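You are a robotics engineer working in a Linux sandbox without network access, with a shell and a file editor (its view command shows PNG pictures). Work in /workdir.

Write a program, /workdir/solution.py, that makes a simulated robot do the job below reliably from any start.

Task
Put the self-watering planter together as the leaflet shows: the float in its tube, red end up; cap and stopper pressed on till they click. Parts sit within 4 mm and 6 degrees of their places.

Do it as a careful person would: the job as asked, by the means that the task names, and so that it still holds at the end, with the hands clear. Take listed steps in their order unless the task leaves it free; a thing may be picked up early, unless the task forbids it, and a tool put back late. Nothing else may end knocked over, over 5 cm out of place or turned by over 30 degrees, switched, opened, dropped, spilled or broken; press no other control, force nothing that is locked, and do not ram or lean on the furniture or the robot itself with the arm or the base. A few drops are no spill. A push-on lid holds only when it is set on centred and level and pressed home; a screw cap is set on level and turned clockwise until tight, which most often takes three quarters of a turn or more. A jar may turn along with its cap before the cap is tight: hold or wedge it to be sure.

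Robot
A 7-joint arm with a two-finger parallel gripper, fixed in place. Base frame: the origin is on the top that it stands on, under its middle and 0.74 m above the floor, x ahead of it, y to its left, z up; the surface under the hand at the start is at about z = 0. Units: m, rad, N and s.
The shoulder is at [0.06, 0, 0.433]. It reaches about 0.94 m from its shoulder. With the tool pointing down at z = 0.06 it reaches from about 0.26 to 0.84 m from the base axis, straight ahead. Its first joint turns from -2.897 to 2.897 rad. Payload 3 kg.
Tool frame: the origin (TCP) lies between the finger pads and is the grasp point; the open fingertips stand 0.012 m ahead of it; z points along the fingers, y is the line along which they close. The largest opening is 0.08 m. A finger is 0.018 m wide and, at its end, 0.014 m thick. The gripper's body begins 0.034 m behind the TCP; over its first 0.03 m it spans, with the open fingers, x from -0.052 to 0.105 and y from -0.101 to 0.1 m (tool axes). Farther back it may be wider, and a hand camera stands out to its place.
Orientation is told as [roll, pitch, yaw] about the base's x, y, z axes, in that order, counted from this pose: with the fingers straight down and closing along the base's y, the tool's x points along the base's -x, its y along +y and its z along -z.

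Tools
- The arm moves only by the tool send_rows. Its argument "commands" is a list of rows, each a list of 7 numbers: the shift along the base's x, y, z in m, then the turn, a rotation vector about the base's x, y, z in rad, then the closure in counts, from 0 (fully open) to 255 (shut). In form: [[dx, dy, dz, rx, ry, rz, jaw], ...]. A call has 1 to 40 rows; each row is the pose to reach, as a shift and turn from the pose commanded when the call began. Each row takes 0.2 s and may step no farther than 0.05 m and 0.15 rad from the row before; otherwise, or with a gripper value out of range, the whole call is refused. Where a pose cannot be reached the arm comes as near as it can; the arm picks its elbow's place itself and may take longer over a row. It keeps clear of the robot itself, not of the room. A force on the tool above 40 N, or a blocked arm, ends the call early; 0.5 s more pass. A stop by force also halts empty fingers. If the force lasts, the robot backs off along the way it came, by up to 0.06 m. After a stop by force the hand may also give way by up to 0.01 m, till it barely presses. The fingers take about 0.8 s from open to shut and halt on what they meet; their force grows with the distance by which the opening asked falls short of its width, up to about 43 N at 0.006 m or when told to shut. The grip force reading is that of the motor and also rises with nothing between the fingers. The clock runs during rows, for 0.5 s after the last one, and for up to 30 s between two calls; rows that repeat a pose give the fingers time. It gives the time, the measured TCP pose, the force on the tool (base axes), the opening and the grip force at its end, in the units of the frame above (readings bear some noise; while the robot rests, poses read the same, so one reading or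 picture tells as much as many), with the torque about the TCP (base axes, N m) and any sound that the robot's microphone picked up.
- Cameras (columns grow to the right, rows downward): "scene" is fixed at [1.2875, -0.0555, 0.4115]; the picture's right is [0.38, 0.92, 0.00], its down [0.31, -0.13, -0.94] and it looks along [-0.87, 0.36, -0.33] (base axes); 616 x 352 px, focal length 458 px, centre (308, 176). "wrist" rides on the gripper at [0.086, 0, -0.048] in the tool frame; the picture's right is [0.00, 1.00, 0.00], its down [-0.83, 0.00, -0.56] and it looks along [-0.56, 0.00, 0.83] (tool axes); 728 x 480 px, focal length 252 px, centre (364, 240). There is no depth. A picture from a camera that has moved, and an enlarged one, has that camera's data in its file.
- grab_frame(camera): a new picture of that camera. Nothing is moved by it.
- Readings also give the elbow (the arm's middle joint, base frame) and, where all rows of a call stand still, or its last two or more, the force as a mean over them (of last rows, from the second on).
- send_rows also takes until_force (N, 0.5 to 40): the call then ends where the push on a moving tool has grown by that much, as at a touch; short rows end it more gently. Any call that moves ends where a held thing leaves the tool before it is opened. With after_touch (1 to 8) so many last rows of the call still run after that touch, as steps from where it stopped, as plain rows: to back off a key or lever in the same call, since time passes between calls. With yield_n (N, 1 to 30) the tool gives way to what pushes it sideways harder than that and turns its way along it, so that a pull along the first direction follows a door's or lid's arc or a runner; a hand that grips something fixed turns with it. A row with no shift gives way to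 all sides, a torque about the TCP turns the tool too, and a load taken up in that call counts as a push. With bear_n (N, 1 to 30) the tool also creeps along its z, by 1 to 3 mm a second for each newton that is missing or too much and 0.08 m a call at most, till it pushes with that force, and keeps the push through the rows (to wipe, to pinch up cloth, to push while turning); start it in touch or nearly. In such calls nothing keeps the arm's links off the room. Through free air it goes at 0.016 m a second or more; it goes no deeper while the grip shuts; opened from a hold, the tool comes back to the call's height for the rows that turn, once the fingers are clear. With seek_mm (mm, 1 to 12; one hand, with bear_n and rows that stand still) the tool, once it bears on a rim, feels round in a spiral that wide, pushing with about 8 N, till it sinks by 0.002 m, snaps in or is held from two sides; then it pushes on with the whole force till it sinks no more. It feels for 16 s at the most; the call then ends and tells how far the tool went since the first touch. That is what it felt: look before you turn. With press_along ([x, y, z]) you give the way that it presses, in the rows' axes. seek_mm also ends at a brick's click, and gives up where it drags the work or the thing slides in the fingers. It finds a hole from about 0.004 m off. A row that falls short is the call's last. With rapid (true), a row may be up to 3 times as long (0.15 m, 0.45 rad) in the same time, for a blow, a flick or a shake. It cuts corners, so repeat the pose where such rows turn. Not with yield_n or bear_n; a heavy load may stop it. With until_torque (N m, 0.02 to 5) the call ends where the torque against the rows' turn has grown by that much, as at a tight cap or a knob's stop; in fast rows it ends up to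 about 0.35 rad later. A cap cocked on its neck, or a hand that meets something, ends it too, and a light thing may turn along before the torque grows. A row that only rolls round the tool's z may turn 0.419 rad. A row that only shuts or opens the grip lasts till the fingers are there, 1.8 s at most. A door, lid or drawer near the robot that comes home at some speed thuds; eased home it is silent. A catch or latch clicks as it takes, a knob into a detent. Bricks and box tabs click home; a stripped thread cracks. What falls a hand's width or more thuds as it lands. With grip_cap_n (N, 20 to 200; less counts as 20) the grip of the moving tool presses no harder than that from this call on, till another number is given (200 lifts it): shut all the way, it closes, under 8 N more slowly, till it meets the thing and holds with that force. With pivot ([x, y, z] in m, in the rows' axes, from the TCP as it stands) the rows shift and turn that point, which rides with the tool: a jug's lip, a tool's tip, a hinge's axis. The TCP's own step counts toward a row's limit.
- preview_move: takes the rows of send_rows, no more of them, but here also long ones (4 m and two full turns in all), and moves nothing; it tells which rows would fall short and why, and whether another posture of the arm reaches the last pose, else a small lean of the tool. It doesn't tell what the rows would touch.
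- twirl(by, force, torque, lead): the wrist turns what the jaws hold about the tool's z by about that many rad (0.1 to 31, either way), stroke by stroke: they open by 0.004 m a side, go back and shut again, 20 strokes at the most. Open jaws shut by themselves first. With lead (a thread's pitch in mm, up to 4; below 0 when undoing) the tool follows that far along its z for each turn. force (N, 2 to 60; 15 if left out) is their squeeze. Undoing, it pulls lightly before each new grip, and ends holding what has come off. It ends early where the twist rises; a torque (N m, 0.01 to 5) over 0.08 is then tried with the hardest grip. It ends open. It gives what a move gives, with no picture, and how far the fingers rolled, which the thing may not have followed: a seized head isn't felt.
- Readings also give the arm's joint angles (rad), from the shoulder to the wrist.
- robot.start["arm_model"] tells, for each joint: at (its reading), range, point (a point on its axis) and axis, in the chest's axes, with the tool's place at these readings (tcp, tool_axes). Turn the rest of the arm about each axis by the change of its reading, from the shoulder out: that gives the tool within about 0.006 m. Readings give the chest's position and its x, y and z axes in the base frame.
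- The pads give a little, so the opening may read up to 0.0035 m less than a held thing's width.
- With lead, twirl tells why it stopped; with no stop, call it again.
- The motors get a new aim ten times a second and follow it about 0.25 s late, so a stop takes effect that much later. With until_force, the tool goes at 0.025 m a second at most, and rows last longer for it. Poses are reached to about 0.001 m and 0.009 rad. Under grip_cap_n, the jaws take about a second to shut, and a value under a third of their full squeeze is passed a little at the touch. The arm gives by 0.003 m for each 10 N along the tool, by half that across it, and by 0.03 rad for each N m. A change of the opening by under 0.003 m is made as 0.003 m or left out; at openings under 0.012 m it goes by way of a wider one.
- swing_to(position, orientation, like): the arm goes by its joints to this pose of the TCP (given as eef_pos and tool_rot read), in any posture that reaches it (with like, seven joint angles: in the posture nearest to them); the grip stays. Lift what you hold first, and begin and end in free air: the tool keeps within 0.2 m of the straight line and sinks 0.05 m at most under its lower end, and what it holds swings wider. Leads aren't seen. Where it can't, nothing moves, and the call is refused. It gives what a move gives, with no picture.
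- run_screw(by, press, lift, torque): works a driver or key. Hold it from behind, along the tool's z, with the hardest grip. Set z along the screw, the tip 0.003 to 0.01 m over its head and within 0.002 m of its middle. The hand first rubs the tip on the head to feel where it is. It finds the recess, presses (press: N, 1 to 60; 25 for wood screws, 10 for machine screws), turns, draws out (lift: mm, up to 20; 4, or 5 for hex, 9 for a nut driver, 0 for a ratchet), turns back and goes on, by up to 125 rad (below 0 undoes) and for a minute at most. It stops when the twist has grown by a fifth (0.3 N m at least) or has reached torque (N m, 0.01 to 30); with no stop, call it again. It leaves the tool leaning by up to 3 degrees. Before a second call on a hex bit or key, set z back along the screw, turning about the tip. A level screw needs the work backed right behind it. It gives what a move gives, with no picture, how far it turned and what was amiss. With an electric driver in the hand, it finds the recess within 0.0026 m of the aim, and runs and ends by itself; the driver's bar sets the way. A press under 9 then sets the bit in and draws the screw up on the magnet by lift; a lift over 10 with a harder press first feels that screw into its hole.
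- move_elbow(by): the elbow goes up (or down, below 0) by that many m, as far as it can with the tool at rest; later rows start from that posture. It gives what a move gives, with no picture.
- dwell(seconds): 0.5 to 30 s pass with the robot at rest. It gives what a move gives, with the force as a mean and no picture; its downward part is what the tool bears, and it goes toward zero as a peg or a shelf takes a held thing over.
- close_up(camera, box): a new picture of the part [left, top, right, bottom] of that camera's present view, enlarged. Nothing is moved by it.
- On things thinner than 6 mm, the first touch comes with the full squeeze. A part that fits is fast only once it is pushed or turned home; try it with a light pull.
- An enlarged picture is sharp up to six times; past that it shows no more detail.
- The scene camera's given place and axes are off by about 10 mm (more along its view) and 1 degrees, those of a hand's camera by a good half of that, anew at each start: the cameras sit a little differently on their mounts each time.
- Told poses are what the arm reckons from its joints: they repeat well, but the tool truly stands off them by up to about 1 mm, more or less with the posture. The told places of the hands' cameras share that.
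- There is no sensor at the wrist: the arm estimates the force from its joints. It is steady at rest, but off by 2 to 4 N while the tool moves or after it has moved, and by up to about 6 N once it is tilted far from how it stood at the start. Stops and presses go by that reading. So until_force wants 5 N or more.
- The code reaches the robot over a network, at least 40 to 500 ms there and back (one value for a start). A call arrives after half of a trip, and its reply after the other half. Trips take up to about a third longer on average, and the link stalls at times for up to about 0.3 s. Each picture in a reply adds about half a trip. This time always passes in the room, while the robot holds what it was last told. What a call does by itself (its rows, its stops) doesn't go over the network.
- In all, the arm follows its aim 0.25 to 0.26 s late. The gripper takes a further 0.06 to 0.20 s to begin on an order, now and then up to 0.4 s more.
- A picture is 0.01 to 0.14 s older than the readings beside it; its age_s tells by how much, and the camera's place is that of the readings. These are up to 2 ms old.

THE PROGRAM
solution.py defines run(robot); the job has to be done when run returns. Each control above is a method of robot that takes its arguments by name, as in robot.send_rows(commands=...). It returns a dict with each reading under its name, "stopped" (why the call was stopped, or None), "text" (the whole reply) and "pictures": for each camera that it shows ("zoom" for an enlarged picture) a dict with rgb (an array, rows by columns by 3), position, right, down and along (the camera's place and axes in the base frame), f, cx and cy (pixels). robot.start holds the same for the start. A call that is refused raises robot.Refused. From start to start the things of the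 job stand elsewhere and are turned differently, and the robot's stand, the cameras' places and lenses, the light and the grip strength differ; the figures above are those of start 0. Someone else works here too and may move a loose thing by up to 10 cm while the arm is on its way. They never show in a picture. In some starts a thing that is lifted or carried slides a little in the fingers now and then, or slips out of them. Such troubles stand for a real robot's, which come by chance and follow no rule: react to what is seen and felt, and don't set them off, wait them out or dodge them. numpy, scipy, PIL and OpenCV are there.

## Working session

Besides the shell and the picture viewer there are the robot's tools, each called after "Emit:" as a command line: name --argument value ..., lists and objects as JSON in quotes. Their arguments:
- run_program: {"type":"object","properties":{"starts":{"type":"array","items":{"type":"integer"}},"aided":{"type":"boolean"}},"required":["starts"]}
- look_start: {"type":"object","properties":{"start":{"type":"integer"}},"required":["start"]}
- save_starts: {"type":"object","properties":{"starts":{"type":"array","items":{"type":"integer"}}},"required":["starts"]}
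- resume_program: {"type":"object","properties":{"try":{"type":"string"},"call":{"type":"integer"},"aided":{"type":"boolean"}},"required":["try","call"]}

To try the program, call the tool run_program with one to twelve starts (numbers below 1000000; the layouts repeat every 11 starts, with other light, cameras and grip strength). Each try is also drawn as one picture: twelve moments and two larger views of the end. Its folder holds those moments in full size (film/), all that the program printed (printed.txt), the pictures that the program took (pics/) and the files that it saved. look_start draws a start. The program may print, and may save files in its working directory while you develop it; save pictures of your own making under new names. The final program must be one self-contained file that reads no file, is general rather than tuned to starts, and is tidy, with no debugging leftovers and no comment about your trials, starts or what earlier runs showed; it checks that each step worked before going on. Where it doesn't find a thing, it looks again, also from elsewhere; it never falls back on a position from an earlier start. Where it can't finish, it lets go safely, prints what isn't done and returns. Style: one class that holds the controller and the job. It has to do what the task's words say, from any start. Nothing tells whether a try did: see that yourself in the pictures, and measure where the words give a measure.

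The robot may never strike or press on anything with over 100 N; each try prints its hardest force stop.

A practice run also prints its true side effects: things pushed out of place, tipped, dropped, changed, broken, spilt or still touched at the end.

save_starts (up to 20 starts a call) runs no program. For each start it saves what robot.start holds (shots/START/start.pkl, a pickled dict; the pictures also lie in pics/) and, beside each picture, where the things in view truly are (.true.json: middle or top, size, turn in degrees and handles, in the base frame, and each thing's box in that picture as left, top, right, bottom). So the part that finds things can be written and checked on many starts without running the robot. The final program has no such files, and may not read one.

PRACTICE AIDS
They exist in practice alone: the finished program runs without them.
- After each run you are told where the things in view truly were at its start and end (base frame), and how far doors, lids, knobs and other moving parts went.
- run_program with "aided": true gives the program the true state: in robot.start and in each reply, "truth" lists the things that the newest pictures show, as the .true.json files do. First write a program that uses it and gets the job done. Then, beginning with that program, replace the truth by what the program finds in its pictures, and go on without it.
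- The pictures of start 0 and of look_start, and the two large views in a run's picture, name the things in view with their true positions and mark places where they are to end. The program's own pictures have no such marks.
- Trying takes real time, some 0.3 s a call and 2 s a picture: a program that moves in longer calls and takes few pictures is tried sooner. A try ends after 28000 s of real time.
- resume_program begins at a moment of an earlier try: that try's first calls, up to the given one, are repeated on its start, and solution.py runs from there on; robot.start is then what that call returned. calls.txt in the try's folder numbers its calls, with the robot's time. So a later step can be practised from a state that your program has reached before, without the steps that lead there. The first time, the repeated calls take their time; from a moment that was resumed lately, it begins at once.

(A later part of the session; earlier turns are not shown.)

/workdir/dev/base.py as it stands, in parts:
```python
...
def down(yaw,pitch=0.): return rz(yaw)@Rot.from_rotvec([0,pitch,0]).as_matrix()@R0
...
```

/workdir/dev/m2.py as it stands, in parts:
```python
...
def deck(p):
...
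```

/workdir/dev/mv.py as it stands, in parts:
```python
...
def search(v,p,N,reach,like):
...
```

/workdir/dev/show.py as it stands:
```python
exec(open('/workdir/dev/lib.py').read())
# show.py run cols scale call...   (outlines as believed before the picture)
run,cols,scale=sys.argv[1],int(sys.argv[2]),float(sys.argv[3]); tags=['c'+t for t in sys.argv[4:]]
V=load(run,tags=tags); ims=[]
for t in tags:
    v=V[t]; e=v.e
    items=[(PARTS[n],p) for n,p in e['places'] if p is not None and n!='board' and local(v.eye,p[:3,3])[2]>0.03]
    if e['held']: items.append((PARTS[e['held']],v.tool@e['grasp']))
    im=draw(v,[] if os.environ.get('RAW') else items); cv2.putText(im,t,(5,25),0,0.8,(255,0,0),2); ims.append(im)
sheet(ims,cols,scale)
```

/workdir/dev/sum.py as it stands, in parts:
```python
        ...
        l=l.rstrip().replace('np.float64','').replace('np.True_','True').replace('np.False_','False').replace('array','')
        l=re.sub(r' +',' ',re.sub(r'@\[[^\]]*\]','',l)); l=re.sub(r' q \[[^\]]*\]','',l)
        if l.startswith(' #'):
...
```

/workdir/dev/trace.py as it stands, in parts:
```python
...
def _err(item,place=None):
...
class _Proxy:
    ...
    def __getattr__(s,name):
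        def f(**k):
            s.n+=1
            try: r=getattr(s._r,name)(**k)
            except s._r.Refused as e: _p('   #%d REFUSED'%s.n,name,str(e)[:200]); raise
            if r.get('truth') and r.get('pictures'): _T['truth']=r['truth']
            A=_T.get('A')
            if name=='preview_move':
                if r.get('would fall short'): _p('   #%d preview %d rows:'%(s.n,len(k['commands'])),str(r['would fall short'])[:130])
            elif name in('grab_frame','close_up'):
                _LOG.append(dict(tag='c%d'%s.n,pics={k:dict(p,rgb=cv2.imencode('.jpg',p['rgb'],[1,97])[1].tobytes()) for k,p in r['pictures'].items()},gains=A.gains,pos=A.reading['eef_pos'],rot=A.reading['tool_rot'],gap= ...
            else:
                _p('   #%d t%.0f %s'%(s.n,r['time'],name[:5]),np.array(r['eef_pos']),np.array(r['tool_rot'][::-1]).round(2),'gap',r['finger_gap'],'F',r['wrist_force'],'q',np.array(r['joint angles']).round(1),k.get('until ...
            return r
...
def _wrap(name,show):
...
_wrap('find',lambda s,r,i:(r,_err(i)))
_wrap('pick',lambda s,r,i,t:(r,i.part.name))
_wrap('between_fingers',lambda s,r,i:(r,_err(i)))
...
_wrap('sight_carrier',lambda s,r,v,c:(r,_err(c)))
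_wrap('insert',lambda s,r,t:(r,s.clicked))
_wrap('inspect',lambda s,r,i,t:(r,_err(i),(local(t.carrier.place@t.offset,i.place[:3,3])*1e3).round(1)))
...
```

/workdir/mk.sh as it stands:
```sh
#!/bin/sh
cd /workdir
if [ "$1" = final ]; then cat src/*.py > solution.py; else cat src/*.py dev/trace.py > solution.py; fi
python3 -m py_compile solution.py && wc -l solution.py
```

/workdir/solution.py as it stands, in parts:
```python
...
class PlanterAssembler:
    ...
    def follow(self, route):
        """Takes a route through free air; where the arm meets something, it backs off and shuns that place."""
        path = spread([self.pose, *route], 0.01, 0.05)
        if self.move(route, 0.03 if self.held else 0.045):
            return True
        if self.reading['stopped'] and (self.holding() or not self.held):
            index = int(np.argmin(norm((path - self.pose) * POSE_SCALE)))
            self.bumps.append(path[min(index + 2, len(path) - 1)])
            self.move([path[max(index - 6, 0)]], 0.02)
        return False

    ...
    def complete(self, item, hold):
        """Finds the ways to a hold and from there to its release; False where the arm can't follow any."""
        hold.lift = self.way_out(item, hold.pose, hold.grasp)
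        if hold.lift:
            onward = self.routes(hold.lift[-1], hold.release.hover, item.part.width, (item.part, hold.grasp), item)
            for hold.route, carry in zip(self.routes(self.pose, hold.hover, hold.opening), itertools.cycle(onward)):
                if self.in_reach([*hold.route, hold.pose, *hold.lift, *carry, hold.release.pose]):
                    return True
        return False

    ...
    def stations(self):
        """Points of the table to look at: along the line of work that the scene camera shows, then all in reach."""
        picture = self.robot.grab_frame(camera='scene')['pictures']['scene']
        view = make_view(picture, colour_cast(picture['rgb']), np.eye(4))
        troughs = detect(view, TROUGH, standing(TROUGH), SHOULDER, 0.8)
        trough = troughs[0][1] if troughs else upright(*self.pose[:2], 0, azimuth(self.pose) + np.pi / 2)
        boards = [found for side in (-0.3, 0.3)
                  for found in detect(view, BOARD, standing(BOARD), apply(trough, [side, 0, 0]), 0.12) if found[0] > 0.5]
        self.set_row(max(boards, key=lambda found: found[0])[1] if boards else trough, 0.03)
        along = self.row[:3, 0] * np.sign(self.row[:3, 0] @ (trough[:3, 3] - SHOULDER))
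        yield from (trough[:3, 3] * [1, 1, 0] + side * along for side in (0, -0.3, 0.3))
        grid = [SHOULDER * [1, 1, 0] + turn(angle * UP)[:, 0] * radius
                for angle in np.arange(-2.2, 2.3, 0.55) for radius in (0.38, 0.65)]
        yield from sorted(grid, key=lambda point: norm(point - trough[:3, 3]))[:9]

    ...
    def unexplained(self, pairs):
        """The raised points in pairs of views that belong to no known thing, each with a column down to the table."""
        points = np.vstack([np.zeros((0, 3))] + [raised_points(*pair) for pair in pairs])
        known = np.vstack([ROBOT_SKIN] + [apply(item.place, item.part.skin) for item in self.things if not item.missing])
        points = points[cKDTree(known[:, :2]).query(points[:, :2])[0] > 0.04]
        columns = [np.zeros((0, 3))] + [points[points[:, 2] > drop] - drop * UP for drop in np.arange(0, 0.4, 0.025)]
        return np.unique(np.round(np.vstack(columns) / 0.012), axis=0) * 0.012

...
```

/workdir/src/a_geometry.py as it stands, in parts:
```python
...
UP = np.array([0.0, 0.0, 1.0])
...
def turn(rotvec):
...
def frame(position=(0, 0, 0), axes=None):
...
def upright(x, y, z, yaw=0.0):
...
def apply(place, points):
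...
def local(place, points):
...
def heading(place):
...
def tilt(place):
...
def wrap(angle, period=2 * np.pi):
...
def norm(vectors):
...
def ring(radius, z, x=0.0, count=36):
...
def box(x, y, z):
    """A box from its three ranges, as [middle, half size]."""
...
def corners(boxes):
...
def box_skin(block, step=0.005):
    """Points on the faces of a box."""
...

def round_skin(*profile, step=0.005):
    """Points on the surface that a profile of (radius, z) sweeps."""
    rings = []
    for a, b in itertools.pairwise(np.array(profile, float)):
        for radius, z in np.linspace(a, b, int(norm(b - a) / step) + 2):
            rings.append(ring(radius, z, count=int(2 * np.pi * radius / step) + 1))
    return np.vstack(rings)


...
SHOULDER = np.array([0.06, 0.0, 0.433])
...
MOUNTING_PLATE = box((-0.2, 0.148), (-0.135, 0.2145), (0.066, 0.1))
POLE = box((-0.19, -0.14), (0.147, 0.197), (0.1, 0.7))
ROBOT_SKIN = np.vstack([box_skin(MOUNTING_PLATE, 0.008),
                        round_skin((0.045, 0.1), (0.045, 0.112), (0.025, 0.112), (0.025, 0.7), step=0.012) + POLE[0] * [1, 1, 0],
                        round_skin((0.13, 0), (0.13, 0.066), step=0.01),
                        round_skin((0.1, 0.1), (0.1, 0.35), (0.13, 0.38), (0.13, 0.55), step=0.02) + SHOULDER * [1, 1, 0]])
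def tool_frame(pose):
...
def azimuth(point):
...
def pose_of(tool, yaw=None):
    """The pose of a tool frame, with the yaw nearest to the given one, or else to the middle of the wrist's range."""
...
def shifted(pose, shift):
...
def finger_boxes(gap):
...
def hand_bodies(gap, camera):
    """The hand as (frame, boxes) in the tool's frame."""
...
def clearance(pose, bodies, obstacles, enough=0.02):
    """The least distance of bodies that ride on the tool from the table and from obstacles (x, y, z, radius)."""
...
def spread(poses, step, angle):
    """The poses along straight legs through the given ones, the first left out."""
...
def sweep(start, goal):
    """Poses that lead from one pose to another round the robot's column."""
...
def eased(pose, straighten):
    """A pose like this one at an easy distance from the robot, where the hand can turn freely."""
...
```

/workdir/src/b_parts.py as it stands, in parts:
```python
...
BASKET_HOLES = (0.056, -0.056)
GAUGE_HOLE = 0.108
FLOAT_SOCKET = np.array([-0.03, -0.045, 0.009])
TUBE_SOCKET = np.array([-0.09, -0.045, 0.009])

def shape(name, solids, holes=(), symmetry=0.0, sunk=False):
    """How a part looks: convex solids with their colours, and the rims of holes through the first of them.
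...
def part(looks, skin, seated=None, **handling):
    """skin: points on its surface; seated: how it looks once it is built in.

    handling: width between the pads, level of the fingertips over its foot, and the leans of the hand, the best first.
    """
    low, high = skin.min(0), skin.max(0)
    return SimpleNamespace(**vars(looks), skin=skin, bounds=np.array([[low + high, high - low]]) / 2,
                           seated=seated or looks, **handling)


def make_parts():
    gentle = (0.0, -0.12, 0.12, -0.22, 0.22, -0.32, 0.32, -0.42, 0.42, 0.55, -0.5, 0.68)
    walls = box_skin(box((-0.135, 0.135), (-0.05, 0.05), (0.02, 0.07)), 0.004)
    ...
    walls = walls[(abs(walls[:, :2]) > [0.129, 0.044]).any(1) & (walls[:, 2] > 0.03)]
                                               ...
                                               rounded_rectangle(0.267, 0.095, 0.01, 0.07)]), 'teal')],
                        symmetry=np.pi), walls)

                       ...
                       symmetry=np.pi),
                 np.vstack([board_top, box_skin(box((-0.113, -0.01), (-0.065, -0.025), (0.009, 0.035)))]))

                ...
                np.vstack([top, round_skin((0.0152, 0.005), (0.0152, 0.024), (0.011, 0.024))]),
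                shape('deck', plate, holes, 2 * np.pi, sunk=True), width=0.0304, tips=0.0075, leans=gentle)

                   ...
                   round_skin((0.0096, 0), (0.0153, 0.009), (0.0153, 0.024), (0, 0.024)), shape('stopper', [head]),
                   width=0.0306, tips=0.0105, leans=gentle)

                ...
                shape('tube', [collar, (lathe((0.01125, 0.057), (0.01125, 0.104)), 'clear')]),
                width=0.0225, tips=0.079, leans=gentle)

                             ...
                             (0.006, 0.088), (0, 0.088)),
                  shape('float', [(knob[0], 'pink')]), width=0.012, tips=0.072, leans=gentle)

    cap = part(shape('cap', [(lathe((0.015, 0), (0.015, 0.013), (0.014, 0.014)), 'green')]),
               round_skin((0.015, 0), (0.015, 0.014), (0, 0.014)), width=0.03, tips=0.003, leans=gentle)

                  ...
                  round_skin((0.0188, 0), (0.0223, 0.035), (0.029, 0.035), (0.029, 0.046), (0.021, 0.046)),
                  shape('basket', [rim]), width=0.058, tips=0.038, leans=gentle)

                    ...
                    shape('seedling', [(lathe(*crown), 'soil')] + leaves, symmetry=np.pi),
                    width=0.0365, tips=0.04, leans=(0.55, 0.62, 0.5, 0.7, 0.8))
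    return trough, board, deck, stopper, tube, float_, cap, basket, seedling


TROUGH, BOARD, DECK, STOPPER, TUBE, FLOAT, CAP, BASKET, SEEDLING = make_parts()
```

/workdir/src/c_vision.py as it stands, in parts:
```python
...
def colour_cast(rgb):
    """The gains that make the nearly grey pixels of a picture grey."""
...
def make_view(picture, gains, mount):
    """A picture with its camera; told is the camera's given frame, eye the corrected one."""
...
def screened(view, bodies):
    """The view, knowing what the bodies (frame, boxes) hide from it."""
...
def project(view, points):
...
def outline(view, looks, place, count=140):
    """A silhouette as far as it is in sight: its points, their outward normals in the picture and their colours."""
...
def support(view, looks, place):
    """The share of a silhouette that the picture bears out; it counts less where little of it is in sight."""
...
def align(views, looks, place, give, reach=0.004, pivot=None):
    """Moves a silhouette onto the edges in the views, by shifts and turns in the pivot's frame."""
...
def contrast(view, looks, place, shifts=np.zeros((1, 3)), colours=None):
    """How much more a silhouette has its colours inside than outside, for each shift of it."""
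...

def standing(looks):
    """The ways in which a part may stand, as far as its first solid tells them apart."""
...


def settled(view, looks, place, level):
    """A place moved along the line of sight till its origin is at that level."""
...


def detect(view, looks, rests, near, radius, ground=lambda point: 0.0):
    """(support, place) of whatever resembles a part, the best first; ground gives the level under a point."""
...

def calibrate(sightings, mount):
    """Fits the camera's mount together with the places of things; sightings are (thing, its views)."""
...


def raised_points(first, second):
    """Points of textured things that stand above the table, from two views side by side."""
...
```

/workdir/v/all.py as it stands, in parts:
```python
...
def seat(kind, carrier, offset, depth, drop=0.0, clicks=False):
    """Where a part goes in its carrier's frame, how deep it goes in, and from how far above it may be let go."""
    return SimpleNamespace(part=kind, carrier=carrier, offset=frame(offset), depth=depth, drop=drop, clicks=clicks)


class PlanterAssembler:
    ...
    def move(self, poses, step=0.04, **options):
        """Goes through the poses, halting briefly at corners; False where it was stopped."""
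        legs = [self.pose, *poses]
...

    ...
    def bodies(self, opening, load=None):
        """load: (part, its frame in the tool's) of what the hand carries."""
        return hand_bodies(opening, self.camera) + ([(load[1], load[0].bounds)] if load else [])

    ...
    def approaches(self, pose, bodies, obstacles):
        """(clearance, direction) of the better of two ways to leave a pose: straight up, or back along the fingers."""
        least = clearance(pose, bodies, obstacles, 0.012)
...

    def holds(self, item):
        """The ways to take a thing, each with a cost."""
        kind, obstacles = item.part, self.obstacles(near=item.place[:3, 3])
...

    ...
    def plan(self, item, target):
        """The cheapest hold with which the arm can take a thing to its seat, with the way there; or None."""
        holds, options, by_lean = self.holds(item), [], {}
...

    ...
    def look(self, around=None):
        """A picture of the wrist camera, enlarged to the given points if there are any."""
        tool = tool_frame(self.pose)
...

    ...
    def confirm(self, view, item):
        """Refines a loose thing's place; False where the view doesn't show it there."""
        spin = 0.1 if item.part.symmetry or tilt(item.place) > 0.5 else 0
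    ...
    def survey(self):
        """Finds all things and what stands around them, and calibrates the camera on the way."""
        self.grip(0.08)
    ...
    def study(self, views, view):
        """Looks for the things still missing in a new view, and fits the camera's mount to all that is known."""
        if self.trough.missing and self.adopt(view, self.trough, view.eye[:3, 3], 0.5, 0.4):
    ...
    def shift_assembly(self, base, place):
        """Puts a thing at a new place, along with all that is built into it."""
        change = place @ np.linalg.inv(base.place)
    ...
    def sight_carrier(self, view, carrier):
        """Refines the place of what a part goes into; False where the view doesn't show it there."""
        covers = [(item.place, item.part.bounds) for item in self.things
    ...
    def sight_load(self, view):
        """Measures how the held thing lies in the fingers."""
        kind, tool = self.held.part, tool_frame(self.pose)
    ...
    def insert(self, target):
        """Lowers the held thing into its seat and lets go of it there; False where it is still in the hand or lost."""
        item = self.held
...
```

Emit:
run_program --starts '[0,4,7]' --aided true

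```text
start 0: the program ran to its end; ended at 477 s after 215 calls; force stops 0; side effects: none; picture: runs/014_start0/film.png
truly, at the start (base frame, m): planter trough middle [0.443, 0.282, 0.035], turned 2.0 degrees; planter deck middle [0.131, 0.299, 0.012], turned 24.0 degrees; gauge tube middle [0.645, 0.235, 0.061], turned 0.0 degrees; gauge float middle [0.705, 0.235, 0.053], turned 0.0 degrees; net basket middle [0.635, 0.315, 0.032], turned 0.0 degrees; seedling plug middle [0.775, 0.315, 0.056], turned 0.0 degrees; net basket middle [0.707, 0.315, 0.032], turned 0.0 degrees; seedling plug middle [0.838, 0.315, 0.056], turned 0.0 degrees; filler stopper middle [0.835, 0.235, 0.021], turned 0.0 degrees; gauge cap middle [0.77, 0.235, 0.016], turned 0.0 degrees; seedling board middle [0.735, 0.28, 0.018], turned 0.0 degrees
truly, at the end (base frame, m): planter trough middle [0.443, 0.282, 0.035], turned 2.0 degrees; planter deck middle [0.444, 0.283, 0.07], turned 2.0 degrees; gauge tube middle [0.553, 0.287, 0.062], turned 0.0 degrees; gauge float middle [0.552, 0.288, 0.058], turned 10.0 degrees; net basket middle [0.5, 0.285, 0.051], turned 62.0 degrees; seedling plug middle [0.775, 0.315, 0.056], turned 0.0 degrees; net basket middle [0.708, 0.317, 0.032], turned -10.0 degrees; seedling plug middle [0.838, 0.315, 0.056], turned 0.0 degrees; filler stopper middle [0.444, 0.283, 0.084], turned -11.0 degrees; gauge cap middle [0.553, 0.287, 0.111], turned 2.0 degrees; seedling board middle [0.735, 0.28, 0.018], turned 0.0 degrees; tea towel middle [0.832, 0.506, 0.023], its own corners [[0.694, 0.516, 0.001], [0.839, 0.437, 0.001], [0.94, 0.578, 0.001], [0.8, 0.584, 0.012]], 23% lying open; yellow t-shirt middle [0.526, 0.508, 0.032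], its own corners (two of the hem, then the upper outer ends) [[0.53, 0.429, 0.001], [0.522, 0.501, 0.001], [0.624, 0.557, 0.001], [0.449, 0.453, 0.001]], the middle of its top edge [0.548, 0.592, 0.005], 20% lying open
not done: basket

start 4: the program crashed; ended at 1 s after 2 calls; force stops 0; side effects: none; picture: runs/014_start4/film.png
truly, at the start (base frame, m): planter trough middle [0.403, 0.262, 0.035], turned 11.0 degrees; planter deck middle [0.079, 0.27, 0.012], turned 14.0 degrees; gauge tube middle [0.645, 0.235, 0.061], turned 0.0 degrees; gauge float middle [0.705, 0.235, 0.053], turned 0.0 degrees; net basket middle [0.635, 0.315, 0.032], turned 0.0 degrees; seedling plug middle [0.775, 0.315, 0.056], turned 0.0 degrees; net basket middle [0.707, 0.315, 0.032], turned 0.0 degrees; seedling plug middle [0.838, 0.315, 0.056], turned 0.0 degrees; filler stopper middle [0.835, 0.235, 0.021], turned 0.0 degrees; gauge cap middle [0.77, 0.235, 0.016], turned 0.0 degrees; yellow t-shirt middle [0.526, 0.508, 0.032], its own corners (two of the hem, then the upper outer ends) [[0.531, 0.429, 0.001], [0.522, 0.501, 0.001], [0.624, 0.557, 0.001], [0.449, 0.453, 0.001]], the middle of its top edge [0.548, 0.592, 0.005], 20% lying open; seedling board middle [0.735, 0.28, 0.018], turned 0.0 degrees
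truly, at the end (base frame, m): planter trough middle [0.403, 0.262, 0.035], turned 11.0 degrees; planter deck middle [0.079, 0.27, 0.012], turned 14.0 degrees; gauge tube middle [0.645, 0.235, 0.061], turned 0.0 degrees; gauge float middle [0.705, 0.235, 0.053], turned 0.0 degrees; net basket middle [0.635, 0.315, 0.032], turned 0.0 degrees; seedling plug middle [0.775, 0.315, 0.056], turned 0.0 degrees; net basket middle [0.707, 0.315, 0.032], turned 0.0 degrees; seedling plug middle [0.838, 0.315, 0.056], turned 0.0 degrees; filler stopper middle [0.835, 0.235, 0.021], turned 0.0 degrees; gauge cap middle [0.77, 0.235, 0.016], turned 0.0 degrees; yellow t-shirt middle [0.526, 0.508, 0.032], its own corners (two of the hem, then the upper outer ends) [[0.531, 0.429, 0.001], [0.522, 0.501, 0.001], [0.624, 0.557, 0.001], [0.449, 0.453, 0.001]], the middle of its top edge [0.548, 0.592, 0.005], 20% lying open; seedling board middle [0.735, 0.28, 0.018], turned 0.0 degrees
Traceback (most recent call last):
  File "solution.py", line 1276, in run
    try: A.run()
         ~~~~~^^
  File "solution.py", line 1203, in run
    if self.hover_over(self.trough.place[:3, 3] + 0.07 * UP, 0.25):
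                       ~~~~~~~~~~~~~~~~~^^^^^^^
TypeError: 'NoneType' object is not subscriptable

start 7: the program ran to its end; ended at 83 s after 60 calls; force stops 0; side effects: wp deck is still touched; picture: runs/014_start7/film.png
truly, at the start (base frame, m): planter trough middle [0.305, 0.265, 0.035], turned -13.0 degrees; planter deck middle [0.007, 0.274, 0.012], turned 7.0 degrees; gauge tube middle [0.545, 0.235, 0.061], turned 0.0 degrees; gauge float middle [0.605, 0.235, 0.053], turned 0.0 degrees; net basket middle [0.535, 0.315, 0.032], turned 0.0 degrees; seedling plug middle [0.675, 0.315, 0.056], turned 0.0 degrees; net basket middle [0.607, 0.315, 0.032], turned 0.0 degrees; seedling plug middle [0.738, 0.315, 0.056], turned 0.0 degrees; filler stopper middle [0.735, 0.235, 0.021], turned 0.0 degrees; gauge cap middle [0.67, 0.235, 0.016], turned 0.0 degrees; seedling board middle [0.635, 0.28, 0.018], turned 0.0 degrees
truly, at the end (base frame, m): planter trough middle [0.305, 0.265, 0.035], turned -13.0 degrees; planter deck middle [0.304, 0.265, 0.111], turned -13.0 degrees; gauge tube middle [0.545, 0.235, 0.061], turned 0.0 degrees; gauge float middle [0.605, 0.235, 0.053], turned 0.0 degrees; net basket middle [0.535, 0.315, 0.032], turned 0.0 degrees; seedling plug middle [0.675, 0.315, 0.056], turned 0.0 degrees; net basket middle [0.607, 0.315, 0.032], turned 0.0 degrees; seedling plug middle [0.738, 0.315, 0.056], turned 0.0 degrees; filler stopper middle [0.735, 0.235, 0.021], turned 0.0 degrees; gauge cap middle [0.67, 0.235, 0.016], turned 0.0 degrees; yellow t-shirt middle [0.426, 0.508, 0.032], its own corners (two of the hem, then the upper outer ends) [[0.431, 0.429, 0.001], [0.422, 0.501, 0.001], [0.524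, 0.557, 0.001], [0.349, 0.453, 0.001]], the middle of its top edge [0.448, 0.592, 0.005], 20% lying open; seedling board middle [0.635, 0.28, 0.018], turned 0.0 degrees; planter leaflet middle [-0.015, 0.529, 0.133], turned -7.0 degrees
not done: deck
```

```bash
cd /workdir; python3 dev/sum.py 014_start0 014_start7 | cut -c1-200; tail -22 runs/014_start0/trace.txt | cut -c1-150 | sed 's/send_//; s/ q \[.*\]//'; grep -n "sight_\|insert" runs/014_start7/trace.txt | cut -c1-150 | head -8
```

```text
== 014_start0
study #59 1.4s [-1.6, -2.8, 7.6] survey #59 38.2s
plan #63 6.8s ('deck', (([0.131, 0.299, 0.02 , 4.214, 0. , 0. ]), 0.048, ([0., 0., 1.]), (1.5)))
plan #116 4.7s ('stopper', (([ 0.835, 0.234, 0.034, 1.178, -0.42 , 0. ]), 0.049, ([0., 0., 1.]), (6.3)))
plan #136 5.9s ('tube', (([0.645, 0.234, 0.1 , 0.916, 0. , 0. ]), 0.04, ([0., 0., 1.]), (0.86)))
plan #153 15.2s ('float', (([ 0.705, 0.234, 0.094, 0.916, -0.12 , 0. ]), 0.03, ([0., 0., 1.]), (5.25)))
plan #170 4.2s ('cap', (([ 0.77 , 0.233, 0.025, 0.524, -0.12 , 0. ]), 0.048, ([0., 0., 1.]), (6.04)))
inspect #187 0.1s (False, 'cap err[-0.2 -2.3 1.4] tilt0.0/0', ([-3.1, -2.2, 2.3]))
plan #188 17.7s ('basket', (([ 0.635, 0.314, 0.06 , -0.262, -0.12 , 0. ]), 0.076, ([0., 0., 1.]), (3.42)))
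plan #205 13.0s ('basket', (([ 0.709, 0.313, 0.06 , 0.654, -0.12 , 0. ]), 0.076, ([0., 0., 1.]), (3.05)))
 #215 t477 send_ [0.689 0.313 0.195] [ 0.66 -0.12 0. ] gap 0.0 F [0.0, 0.4, -1.6] thud row 6: the held thing left the tool
insert #215 0.8s (False, False)
== 014_start7
study #24 0.7s [-0.9, 0.1, 12.3] survey #24 11.9s
plan #28 5.2s ('deck', (([ 0.007, 0.273, 0.021, 4.447, -0.12 , 0. ]), 0.048, ([0., 0., 1.]), (1.88)))
sight_carrier #39 0.0s (False, 'trough err[-1. 0.4 -0. ] dyaw0.4 tilt0.0/0')
sight_carrier #42 0.0s (False, 'trough err[-1. 0.4 -0. ] dyaw0.4 tilt0.0/0')
sight_carrier #45 0.0s (False, 'trough err[-1. 0.4 -0. ] dyaw0.4 tilt0.0/0')
sight_carrier #48 0.0s (False, 'trough err[-1. 0.4 -0. ] dyaw0.4 tilt0.0/0')
sight_carrier #51 0.0s (False, 'trough err[-1. 0.4 -0. ] dyaw0.4 tilt0.0/0')
sight_carrier #54 0.0s (False, 'trough err[-1. 0.4 -0. ] dyaw0.4 tilt0.0/0')
sight_carrier #57 0.0s (False, 'trough err[-1. 0.4 -0. ] dyaw0.4 tilt0.0/0')
sight_carrier #60 0.0s (False, 'trough err[-1. 0.4 -0. ] dyaw0.4 tilt0.0/0')
insert #60 1.2s (False, False)
   #198 t432  [0.5   0.283 0.144] [ 0.82 -0.12  0.  ] gap 0.0549 F [-1.8, 0.9, -1.3]    
sight_load #199 0.0s ('basket@[0.501 0.282 0.114] err[ 0.6 -0.9 -0.4] tilt0.1/1', np.float64(0.93))
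sight_carrier #199 0.0s (True, 'deck@[0.445 0.281 0.071] err[ 0.7 -2.   0.9] dyaw-0.0 tilt0.0/0')
   #200 t435  [0.501 0.284 0.123] [ 0.82 -0.12 -0.  ] gap 0.0549 F [0.0, 1.0, -1.4]    
   #201 t439  [0.501 0.285 0.082] [ 0.82 -0.12 -0.  ] gap 0.0549 F [-0.3, 0.9, 1.1] 6   
   #202 t441  [0.501 0.284 0.08 ] [ 0.83 -0.12 -0.  ] gap 0.0649 F [-0.6, 1.0, -2.4]    
   #203 t443  [0.5   0.284 0.15 ] [ 0.82 -0.12  0.  ] gap 0.0649 F [-0.2, 0.3, -2.2]    
insert #203 0.9s (True, False)
sight_carrier #204 0.0s (True, 'deck@[0.445 0.281 0.071] err[ 0.9 -1.8  0.9] dyaw-0.1 tilt0.0/0')
inspect #204 0.1s (np.True_, 'basket@[0.501 0.283 0.051] err[ 0.9 -1.6 -0.4] tilt0.0/0', array([ 0.1,  0.3, -1.3]))
plan #205 13.0s ('basket', (array([ 0.709,  0.313,  0.06 ,  0.654, -0.12 ,  0.   ]), 0.076, array([0., 0., 1.]), np.float64(3.05)))
   #206 t459  [0.5   0.284 0.15 ] [ 0.82 -0.12  0.  ] gap 0.0758 F [-0.2, 0.3, -2.2]    
   #207 t462  [0.709 0.313 0.115] [ 0.66 -0.12  0.  ] gap 0.0758 F [-0.9, 1.3, -0.8]    
refresh #208 0.1s ['board', 'basket']
   #209 t464  [0.708 0.314 0.115] [ 0.66 -0.12  0.  ] gap 0.0758 F [-1.3, 1.4, -0.6]    
   #210 t468  [0.708 0.314 0.059] [ 0.66 -0.12  0.  ] gap 0.0758 F [-0.2, 0.2, -1.1] 8   
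between_fingers #211 0.1s (np.True_, 'basket@[0.708 0.314 0.032] err[ 0.9 -1.3 -0.1] tilt0.0/0')
   #212 t471  [0.708 0.314 0.059] [ 0.66 -0.12  0.  ] gap 0.0564 F [-0.3, 0.3, -0.9]    
   #213 t473  [0.709 0.314 0.1  ] [ 0.66 -0.12  0.  ] gap 0.0564 F [-0.3, 0.9, -3.1]    
pick #213 13.3s (True, 'basket')
   #215 t477  [0.689 0.313 0.195] [ 0.66 -0.12  0.  ] gap 0.0 F [0.0, 0.4, -1.6]  thud row 6: the held thi
insert #215 0.8s (False, False)
40:sight_load #39 0.0s ('deck@[0.304 0.266 0.113] err[-0.2  0.6  0.6] dyaw0.4 tilt0.2/0', np.float64(0.82))
41:sight_carrier #39 0.0s (np.False_, 'trough@[0.304 0.265 0.035] err[-1.   0.4 -0. ] dyaw0.4 tilt0.0/0')
43:sight_load #42 0.1s ('deck@[0.304 0.266 0.112] err[-0.7  0.6  1.2] dyaw0.5 tilt0.7/0', np.float64(0.8))
44:sight_carrier #42 0.0s (np.False_, 'trough@[0.304 0.265 0.035] err[-1.   0.4 -0. ] dyaw0.4 tilt0.0/0')
46:sight_load #45 0.0s ('deck@[0.304 0.266 0.112] err[-0.8  0.5  0.7] dyaw0.5 tilt0.3/1', np.float64(0.83))
47:sight_carrier #45 0.0s (np.False_, 'trough@[0.304 0.265 0.035] err[-1.   0.4 -0. ] dyaw0.4 tilt0.0/0')
49:sight_load #48 0.0s ('deck@[0.303 0.265 0.113] err[-0.6  0.6  0.6] dyaw0.5 tilt0.2/1', np.float64(0.79))
50:sight_carrier #48 0.0s (np.False_, 'trough@[0.304 0.265 0.035] err[-1.   0.4 -0. ] dyaw0.4 tilt0.0/0')
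```

```bash
cd /workdir; cat > dev/tr.sh <<'E'
#!/bin/sh
# tr.sh run from to : compact trace between two call numbers
python3 - "$@" <<'P'
import sys,re,glob
a,b=int(sys.argv[2]),int(sys.argv[3]); n=0
for l in open(glob.glob(f'/workdir/runs/{sys.argv[1]}*/trace.txt')[0]):
    m=re.search(r'#(\d+)',l); n=int(m.group(1)) if m else n
    if a<=n<=b and (len(sys.argv)<5 or re.search(sys.argv[4],l)):
        l=l.replace('np.float64','').replace('np.True_','True').replace('np.False_','False').replace('array','').replace('send_','')
        if 'Q' not in sys.argv: l=re.sub(r' q \[[^\]]*\]','',l)
        print(re.sub(r' +',' ',re.sub(r' t\d+ | \d+\.\ds ',' ',l)).rstrip()[:260])
P
E
chmod +x dev/tr.sh; dev/tr.sh 014_start0 0 59 study; dev/tr.sh 014_start0 0 20 send; dev/tr.sh 014_start0 63 115 'sight_c|touch|insert|insp' | head -30;  python3 dev/show.py 014_start7 3 0.7 39 27 24
```

```text
study #7 [-0.3, -4.1, 7.6, 'stopper', 'cap', 'basket', 'basket', 'seedling', 'seedling']
study #12 [0.3, -3.5, 8.2, 'stopper', 'cap', 'basket', 'basket', 'seedling', 'seedling']
study #17 [2.8, -5.4, 5.7, 'seedling', 'seedling']
study #22 [0.2, -4.3, 6.9, 'seedling', 'seedling']
study #27 [-1.0, -3.6, 7.5, 'seedling', 'seedling']
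study #32 [-0.4, -4.0, 7.1, 'seedling', 'seedling']
study #37 [-0.5, -4.0, 7.1, 'seedling']
study #42 [-1.2, -3.6, 7.7, 'seedling']
study #47 [-1.4, -3.3, 7.6, 'seedling']
study #52 [-1.4, -3.3, 7.6, 'seedling']
study #56 [-2.2, -3.1, 7.8]
study #59 [-1.6, -2.8, 7.6]
 #1 [0.484 0.017 0.262] [-0. 0. 0.] gap 0.0801 F [0.0, -0.1, 0.0]
 #4 [0.465 0.284 0.343] [-0.26 0.4 0. ] gap 0.0801 F [-0.1, -0.4, -2.5]
 #6 [0.455 0.246 0.343] [-0.26 0.4 0. ] gap 0.0801 F [0.6, 0.2, -1.9]
 #9 [0.165 0.287 0.342] [-0.26 0.4 0. ] gap 0.0801 F [-1.4, 1.0, -2.8]
 #11 [0.154 0.249 0.342] [-0.26 0.4 0. ] gap 0.0801 F [-1.4, 0.8, -2.0]
 #14 [0.736 0.243 0.343] [-1.04 0.4 -0. ] gap 0.0801 F [-1.4, 0.3, -0.6]
 #16 [0.701 0.223 0.343] [-1.04 0.4 -0. ] gap 0.0801 F [-0.6, 0.0, -0.3]
 #19 [0.414 0.145 0.342] [-1.05 0.4 0. ] gap 0.0801 F [-0.4, 0.3, -1.1]
sight_carrier #74 (True, 'trough@[0.443 0.284 0.035] err[ 0.5 1.5 -0. ] dyaw-0.3 tilt0.0/0')
 #76 [0.443 0.283 0.088] [-2.45 -0.01 0. ] gap 0.0292 F [-1.2, -1.1, -2.2] 6 row 4: touch
sight_carrier #80 (True, 'trough@[0.443 0.284 0.035] err[ 0.5 1.5 -0. ] dyaw-0.3 tilt0.0/0')
 #82 [0.443 0.283 0.088] [-2.45 -0.01 0. ] gap 0.0292 F [-0.8, -0.8, -0.9] 6 row 4: touch
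sight_carrier #86 (True, 'trough@[0.443 0.284 0.035] err[ 0.5 1.5 -0. ] dyaw-0.3 tilt0.0/0')
 #88 [0.445 0.283 0.088] [-2.45 -0.01 0.01] gap 0.0292 F [-0.7, 0.9, -1.0] 6 row 4: touch
sight_carrier #92 (True, 'trough@[0.443 0.284 0.035] err[ 0.5 1.5 -0. ] dyaw-0.3 tilt0.0/0')
 #94 [0.444 0.285 0.09 ] [-2.45 -0.01 0.01] gap 0.0292 F [-0.5, 0.5, -1.9] 6 row 4: touch
sight_carrier #98 (True, 'trough@[0.443 0.284 0.035] err[ 0.5 1.5 -0. ] dyaw-0.3 tilt0.0/0')
 #100 [0.443 0.285 0.089] [-2.45 -0.01 0.01] gap 0.0292 F [-2.1, -0.1, -0.3] 6 row 4: touch
sight_carrier #104 (True, 'trough@[0.443 0.284 0.035] err[ 0.5 1.5 -0. ] dyaw-0.3 tilt0.0/0')
 #106 [0.442 0.282 0.088] [-2.44 -0.02 0.02] gap 0.0292 F [1.2, -1.2, -2.1] 6 row 4: touch
sight_carrier #110 (True, 'trough@[0.443 0.284 0.035] err[ 0.5 1.5 -0. ] dyaw-0.3 tilt0.0/0')
 #112 [0.442 0.283 0.078] [-2.44 -0.02 0.02] gap 0.0292 F [-0.6, -0.8, -1.2] 6 row 7: touch
insert #114 (True, False)
sight_carrier #115 (True, 'trough@[0.443 0.284 0.035] err[ 0.5 1.5 -0. ] dyaw-0.3 tilt0.0/0')
inspect #115 (True, 'deck@[0.443 0.281 0.071] err[ 0.6 -1.6 0.7] dyaw-0.3 tilt0.0/0', ([-0.9, -2.1, 0.7]))
```

View /workdir/v/a.png

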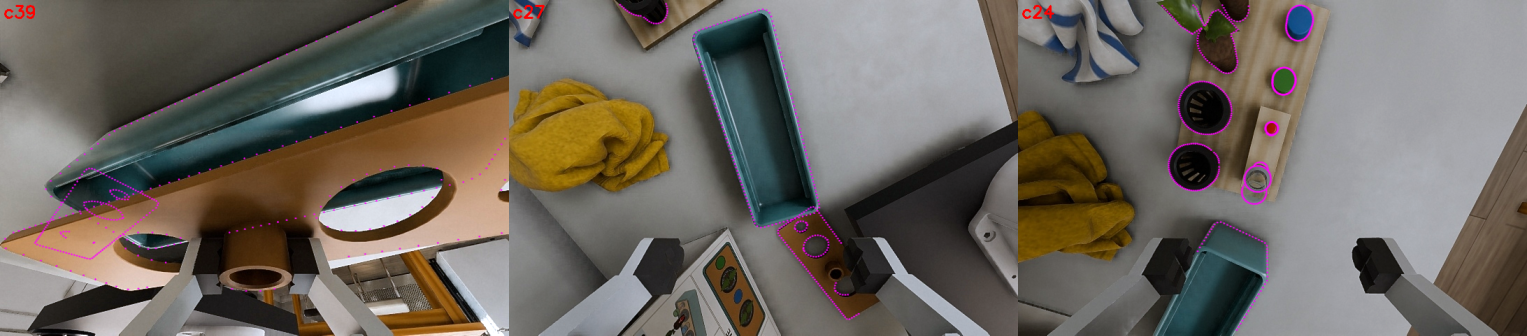

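```bash
cd /workdir; cp -r src v/src_old; cat > src/d_job.py <<'E'


# ---------------------------------------------------------------- the job

POSE_SCALE = np.array([1, 1, 1, 0.15, 0.15, 0.15])
LEAST_RELEASE_COST = 1.0


def thing(kind):
    """place is where it was last known to be; carrier is what it is built into."""
    return SimpleNamespace(part=kind, place=None, carrier=None, missing=True)


def seat(kind, carrier, offset, depth=0.0, drop=0.0, clicks=False, rest=np.eye(4)):
    """Where a part goes in its carrier's frame, how deep it goes in, and from how far above it may be let go.

    Without a carrier it is a place on the table, where the part is to lie as rest tells.
    """
    return SimpleNamespace(part=kind, carrier=carrier, offset=frame(offset), depth=depth, drop=drop, clicks=clicks,
                           rest=rest, filled=None)


def seat_place(target, spin=0.0):
    place = target.offset @ upright(0, 0, 0, spin) @ target.rest
    return target.carrier.place @ place if target.carrier else place


class PlanterAssembler:
    def __init__(self, robot):
        self.robot = robot
        self.reading = robot.start
        self.pose = self.measured_pose(None)
        self.jaw = 0.0
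        self.clicked = False
        picture = robot.start['pictures']['wrist']
        self.gains = colour_cast(picture['rgb'])
        self.mount = np.eye(4)
        self.camera = np.linalg.inv(tool_frame(self.pose)) @ make_view(picture, 1, self.mount).told
        self.things = [thing(kind) for kind in (TROUGH, DECK, STOPPER, CAP, FLOAT, BOARD, TUBE,
                                                BASKET, BASKET, SEEDLING, SEEDLING)]
        self.trough, self.deck, self.stopper, self.cap, self.float, self.board, self.tube = self.things[:7]
        self.clutter = np.zeros((0, 3))
        self.row = np.eye(4)
        self.bumps = []
        self.lowest = 0.0
        self.held = None
        self.grasp = None

    # ------------------------------------------------------------ moving

    def measured_pose(self, yaw):
        return pose_of(tool_frame(np.r_[self.reading['eef_pos'], self.reading['tool_rot'][::-1]]), yaw)

    def rows_to(self, poses):
        start, rows, before = tool_frame(self.pose), [], np.zeros(3)
        for tool in map(tool_frame, poses):
            rotvec = Rotation.from_matrix(tool[:3, :3] @ start[:3, :3].T).as_rotvec()
            laps = [rotvec * (1 + lap * 2 * np.pi / (norm(rotvec) + 1e-9)) for lap in (0, -1, 1)]
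            before = min(laps, key=lambda option: norm(option - before))
            rows.append([float(value) for value in (*(tool[:3, 3] - start[:3, 3]), *before, self.jaw)])
        return rows

    def send(self, poses, **options):
        """One call of rows; True where the hand got to the last pose, with its load if it had one."""
        self.reading = self.robot.send_rows(commands=self.rows_to(poses), **options)
        self.clicked |= any(sound in str(self.reading.get('heard')) for sound in ('snap', 'click'))
        reached = self.measured_pose(self.pose[3])
        arrived = not self.reading['stopped'] and norm((reached - poses[-1]) * POSE_SCALE) < 0.008
        self.pose = np.array(poses[-1]) if arrived and 'bear_n' not in options else reached
        if self.held and self.reading['finger_gap'] < 0.5 * self.held.part.width:
            self.held.place, self.held.missing, self.held = self.load_place(), True, None
            return False
        return arrived

    def move(self, poses, step=0.04, **options):
        """Goes through the poses, halting briefly at corners; False where it was stopped."""
        legs = [self.pose, *poses]
        rows = []
        for index, (a, b) in enumerate(itertools.pairwise(legs)):
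            rows += spread([a, b], step, 0.12)
            ahead = (legs[index + 2] - b)[:3] if index + 2 < len(legs) else (a - b)[:3]
            if ahead @ (b - a)[:3] < 0.7 * norm(ahead) * norm((b - a)[:3]):
                rows.append(b)
        while rows:
            count = min(40, int((np.cumsum(abs(np.diff([self.pose, *rows], axis=0))[:, 3:].sum(1)) < 2.8).sum()))
            if not self.send(rows[:count], **options):
                return False
            rows = rows[count:]
        return True

    def follow(self, route):
        """Takes a route through free air; where the arm meets something, it backs off and shuns that place."""
        path, load = spread([self.pose, *route], 0.01, 0.05), self.held
        if self.move(route, 0.02 if load else 0.045):
            return True
        if self.reading['stopped'] and self.held is load:
            index = int(np.argmin(norm((path - self.pose) * POSE_SCALE)))
            self.bumps.append(path[min(index + 2, len(path) - 1)])
            self.move([path[max(index - 6, 0)]], 0.02)
        return False

    def grip(self, opening):
        self.jaw = float(255 * (1 - min(opening, 0.08) / 0.08))
        self.send([self.pose])

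    def in_reach(self, poses):
        try:
            return not self.robot.preview_move(commands=self.rows_to(poses)).get('would fall short')
        except self.robot.Refused:
            return False

    def load_place(self):
        return tool_frame(self.pose) @ self.grasp

    # ------------------------------------------------------------ planning

    def strain(self, pose):
        return strain(pose, self.row) + 2 * any(norm((pose - bump) * POSE_SCALE) < 0.04 for bump in self.bumps)

    def obstacles(self, without=None, near=None):
        points = np.vstack([ROBOT_SKIN] + [apply(item.place, item.part.skin) for item in self.things
                                           if not item.missing and item is not without and item is not self.held])
        points = np.vstack([balls(points, 0.0), balls(self.clutter, 0.015)])
        return points if near is None else points[norm(points[:, :3] - near[:3]) < 0.33]

    def bodies(self, opening, load=None):
        """load: (part, its frame in the tool's) of what the hand carries."""
        return hand_bodies(opening, self.camera) + ([(load[1], load[0].bounds)] if load else [])

    def ground(self, point):
        """The level of what lies under a point."""
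        tops = [(self.board, BOARD.bounds[0], 0.009), (self.board, RACK, 0.035)]
        tops += [(self.deck, DECK.bounds[0], 0.063)] * bool(self.deck.carrier)
        return max([0.0] + [level for item, (middle, half), level in tops
                            if not item.missing and (abs(local(item.place, point[:3]) - middle) < half)[:2].all()])

    def routes(self, start, goal, opening, load=None, without=None):
        """Ways between two poses, up, round and down, that keep clear of everything."""
        obstacles, hand, loaded = self.obstacles(without), self.bodies(opening), self.bodies(opening, load)
        base, bound = max(start[2], goal[2], self.lowest), max(1, self.strain(start) + 0.1)
        for detour, straighten in ((False, False), (True, False), (True, True)):
            for height in np.arange(base, max(base, 0.4) + 0.01, 0.015 if load else 0.03):
                ends = [np.r_[pose[:2], height, pose[3:]] for pose in (start, goal)]
                middle = sweep(*(eased(end, straighten) for end in ends)) if detour else sweep(*ends)[1:-1]
                level = [ends[0], *middle, ends[1]]
                if (all(self.strain(pose) < bound and clearance(pose, loaded, obstacles) > 0.012
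                        for pose in [ends[0], *spread(level, 0.02, 0.15)])
                        and all(clearance(pose, hand, obstacles) > -0.001
                                for leg in ([start, ends[0]], [goal, ends[1]]) for pose in spread(leg, 0.025, 1))):
                    yield [*level, goal]
                    break

    def route_to(self, goal, then=()):
        """A way to a pose after which the arm can also follow the poses in then, or None."""
        routes = self.routes(self.pose, goal, self.reading['finger_gap'], self.held and (self.held.part, self.grasp))
        return next((route for route in routes if self.in_reach([*route, *then])), None)

    def approaches(self, pose, bodies, obstacles):
        """(clearance, direction) of the better of two ways to leave a pose: straight up, or back along the fingers."""
        least = clearance(pose, bodies, obstacles, 0.012)
        if least < 0.001:
            return least, UP
        ways = []
        for way in (UP, -tool_frame(pose)[:3, 2]):
            ways.append((min(least, *(clearance(shifted(pose, way * distance), bodies, obstacles, 0.012)
                                      for distance in (0.012, 0.028, 0.045, 0.07))), way))
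            if ways[-1][0] > least - 0.001:
                break
        return max(ways, key=lambda entry: entry[0])

    def holds(self, item):
        """The ways to take a thing, each with a cost."""
        kind, found = item.part, []
        obstacles, others = (self.obstacles(without, item.place[:3, 3]) for without in (None, item))
        for rank, tool, place in grips(kind, item.place, self.ground(apply(item.place, kind.tips * UP))):
            pose = pose_of(tool)
            for spare in (0.018, 0.009) if self.strain(pose) < 1 else ():
                bodies = self.bodies(kind.width + spare)
                room, way = self.approaches(pose, bodies, obstacles)
                if room > 0.001:
                    room = clearance(pose, bodies, others, 0.012)
                    cost = (0.15 * rank + 3 * self.strain(pose) ** 2 + 30 * (0.018 - spare) + 0.012 / (room + 0.001)
                            + 0.1 * abs(pose[3] - self.pose[3]))
                    found.append(SimpleNamespace(pose=pose, way=way, hover=shifted(pose, 0.055 * way), release=None,
                                                 grasp=np.linalg.inv(tool) @ place, opening=kind.width + spare, cost=cost))
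                    if room > 0.008:
                        break
        return found

    def releases(self, item, grasp, target, yaw):
        """The ways to put a thing that is held so into its seat, the cheapest first; yaw is the hand's before."""
        kind, found = item.part, []
        obstacles, bodies = self.obstacles(item, seat_place(target)[:3, 3]), self.bodies(kind.width + 0.007)
        for spin in np.arange(0, 2 * np.pi - 0.01, target.carrier and kind.symmetry or np.pi / 24):
            home = pose_of(seat_place(target, spin) @ np.linalg.inv(grasp))
            if self.strain(home) > 1 or abs(home[4:]).max() > 1.2 or not target.carrier and clearance(
                    shifted(home, 0.02 * UP), [(grasp, kind.bounds)], obstacles) < 0.012:
                continue
            for drop in np.linspace(target.drop[0], target.drop[1], min(int(np.ptp(target.drop) / 0.003), 6) + 1):
                pose = shifted(home, drop * UP)
                room = clearance(pose, bodies, obstacles, 0.012)
                if room > 0.0015:
                    own = balls(apply(tool_frame(pose) @ grasp, kind.skin), -0.003)
                    free, way = self.approaches(pose, bodies, np.vstack([obstacles, own]))
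                    if free > 0.001:
                        cost = (3 * self.strain(pose) ** 2 + 0.012 / (room + 0.001) + 100 * (drop - target.drop[0])
                                + 0.25 * abs(pose[3] - yaw))
                        found.append(SimpleNamespace(pose=pose, way=way, spin=spin, drop=drop, cost=cost,
                                                     hover=shifted(home, (target.depth + 0.025) * UP)))
                        break
        return sorted(found, key=lambda release: release.cost)

    def way_out(self, item, pose, grasp):
        """Poses that lift a grasped thing, out from under the robot's plate if need be; or None."""
        if item.part is not DECK:
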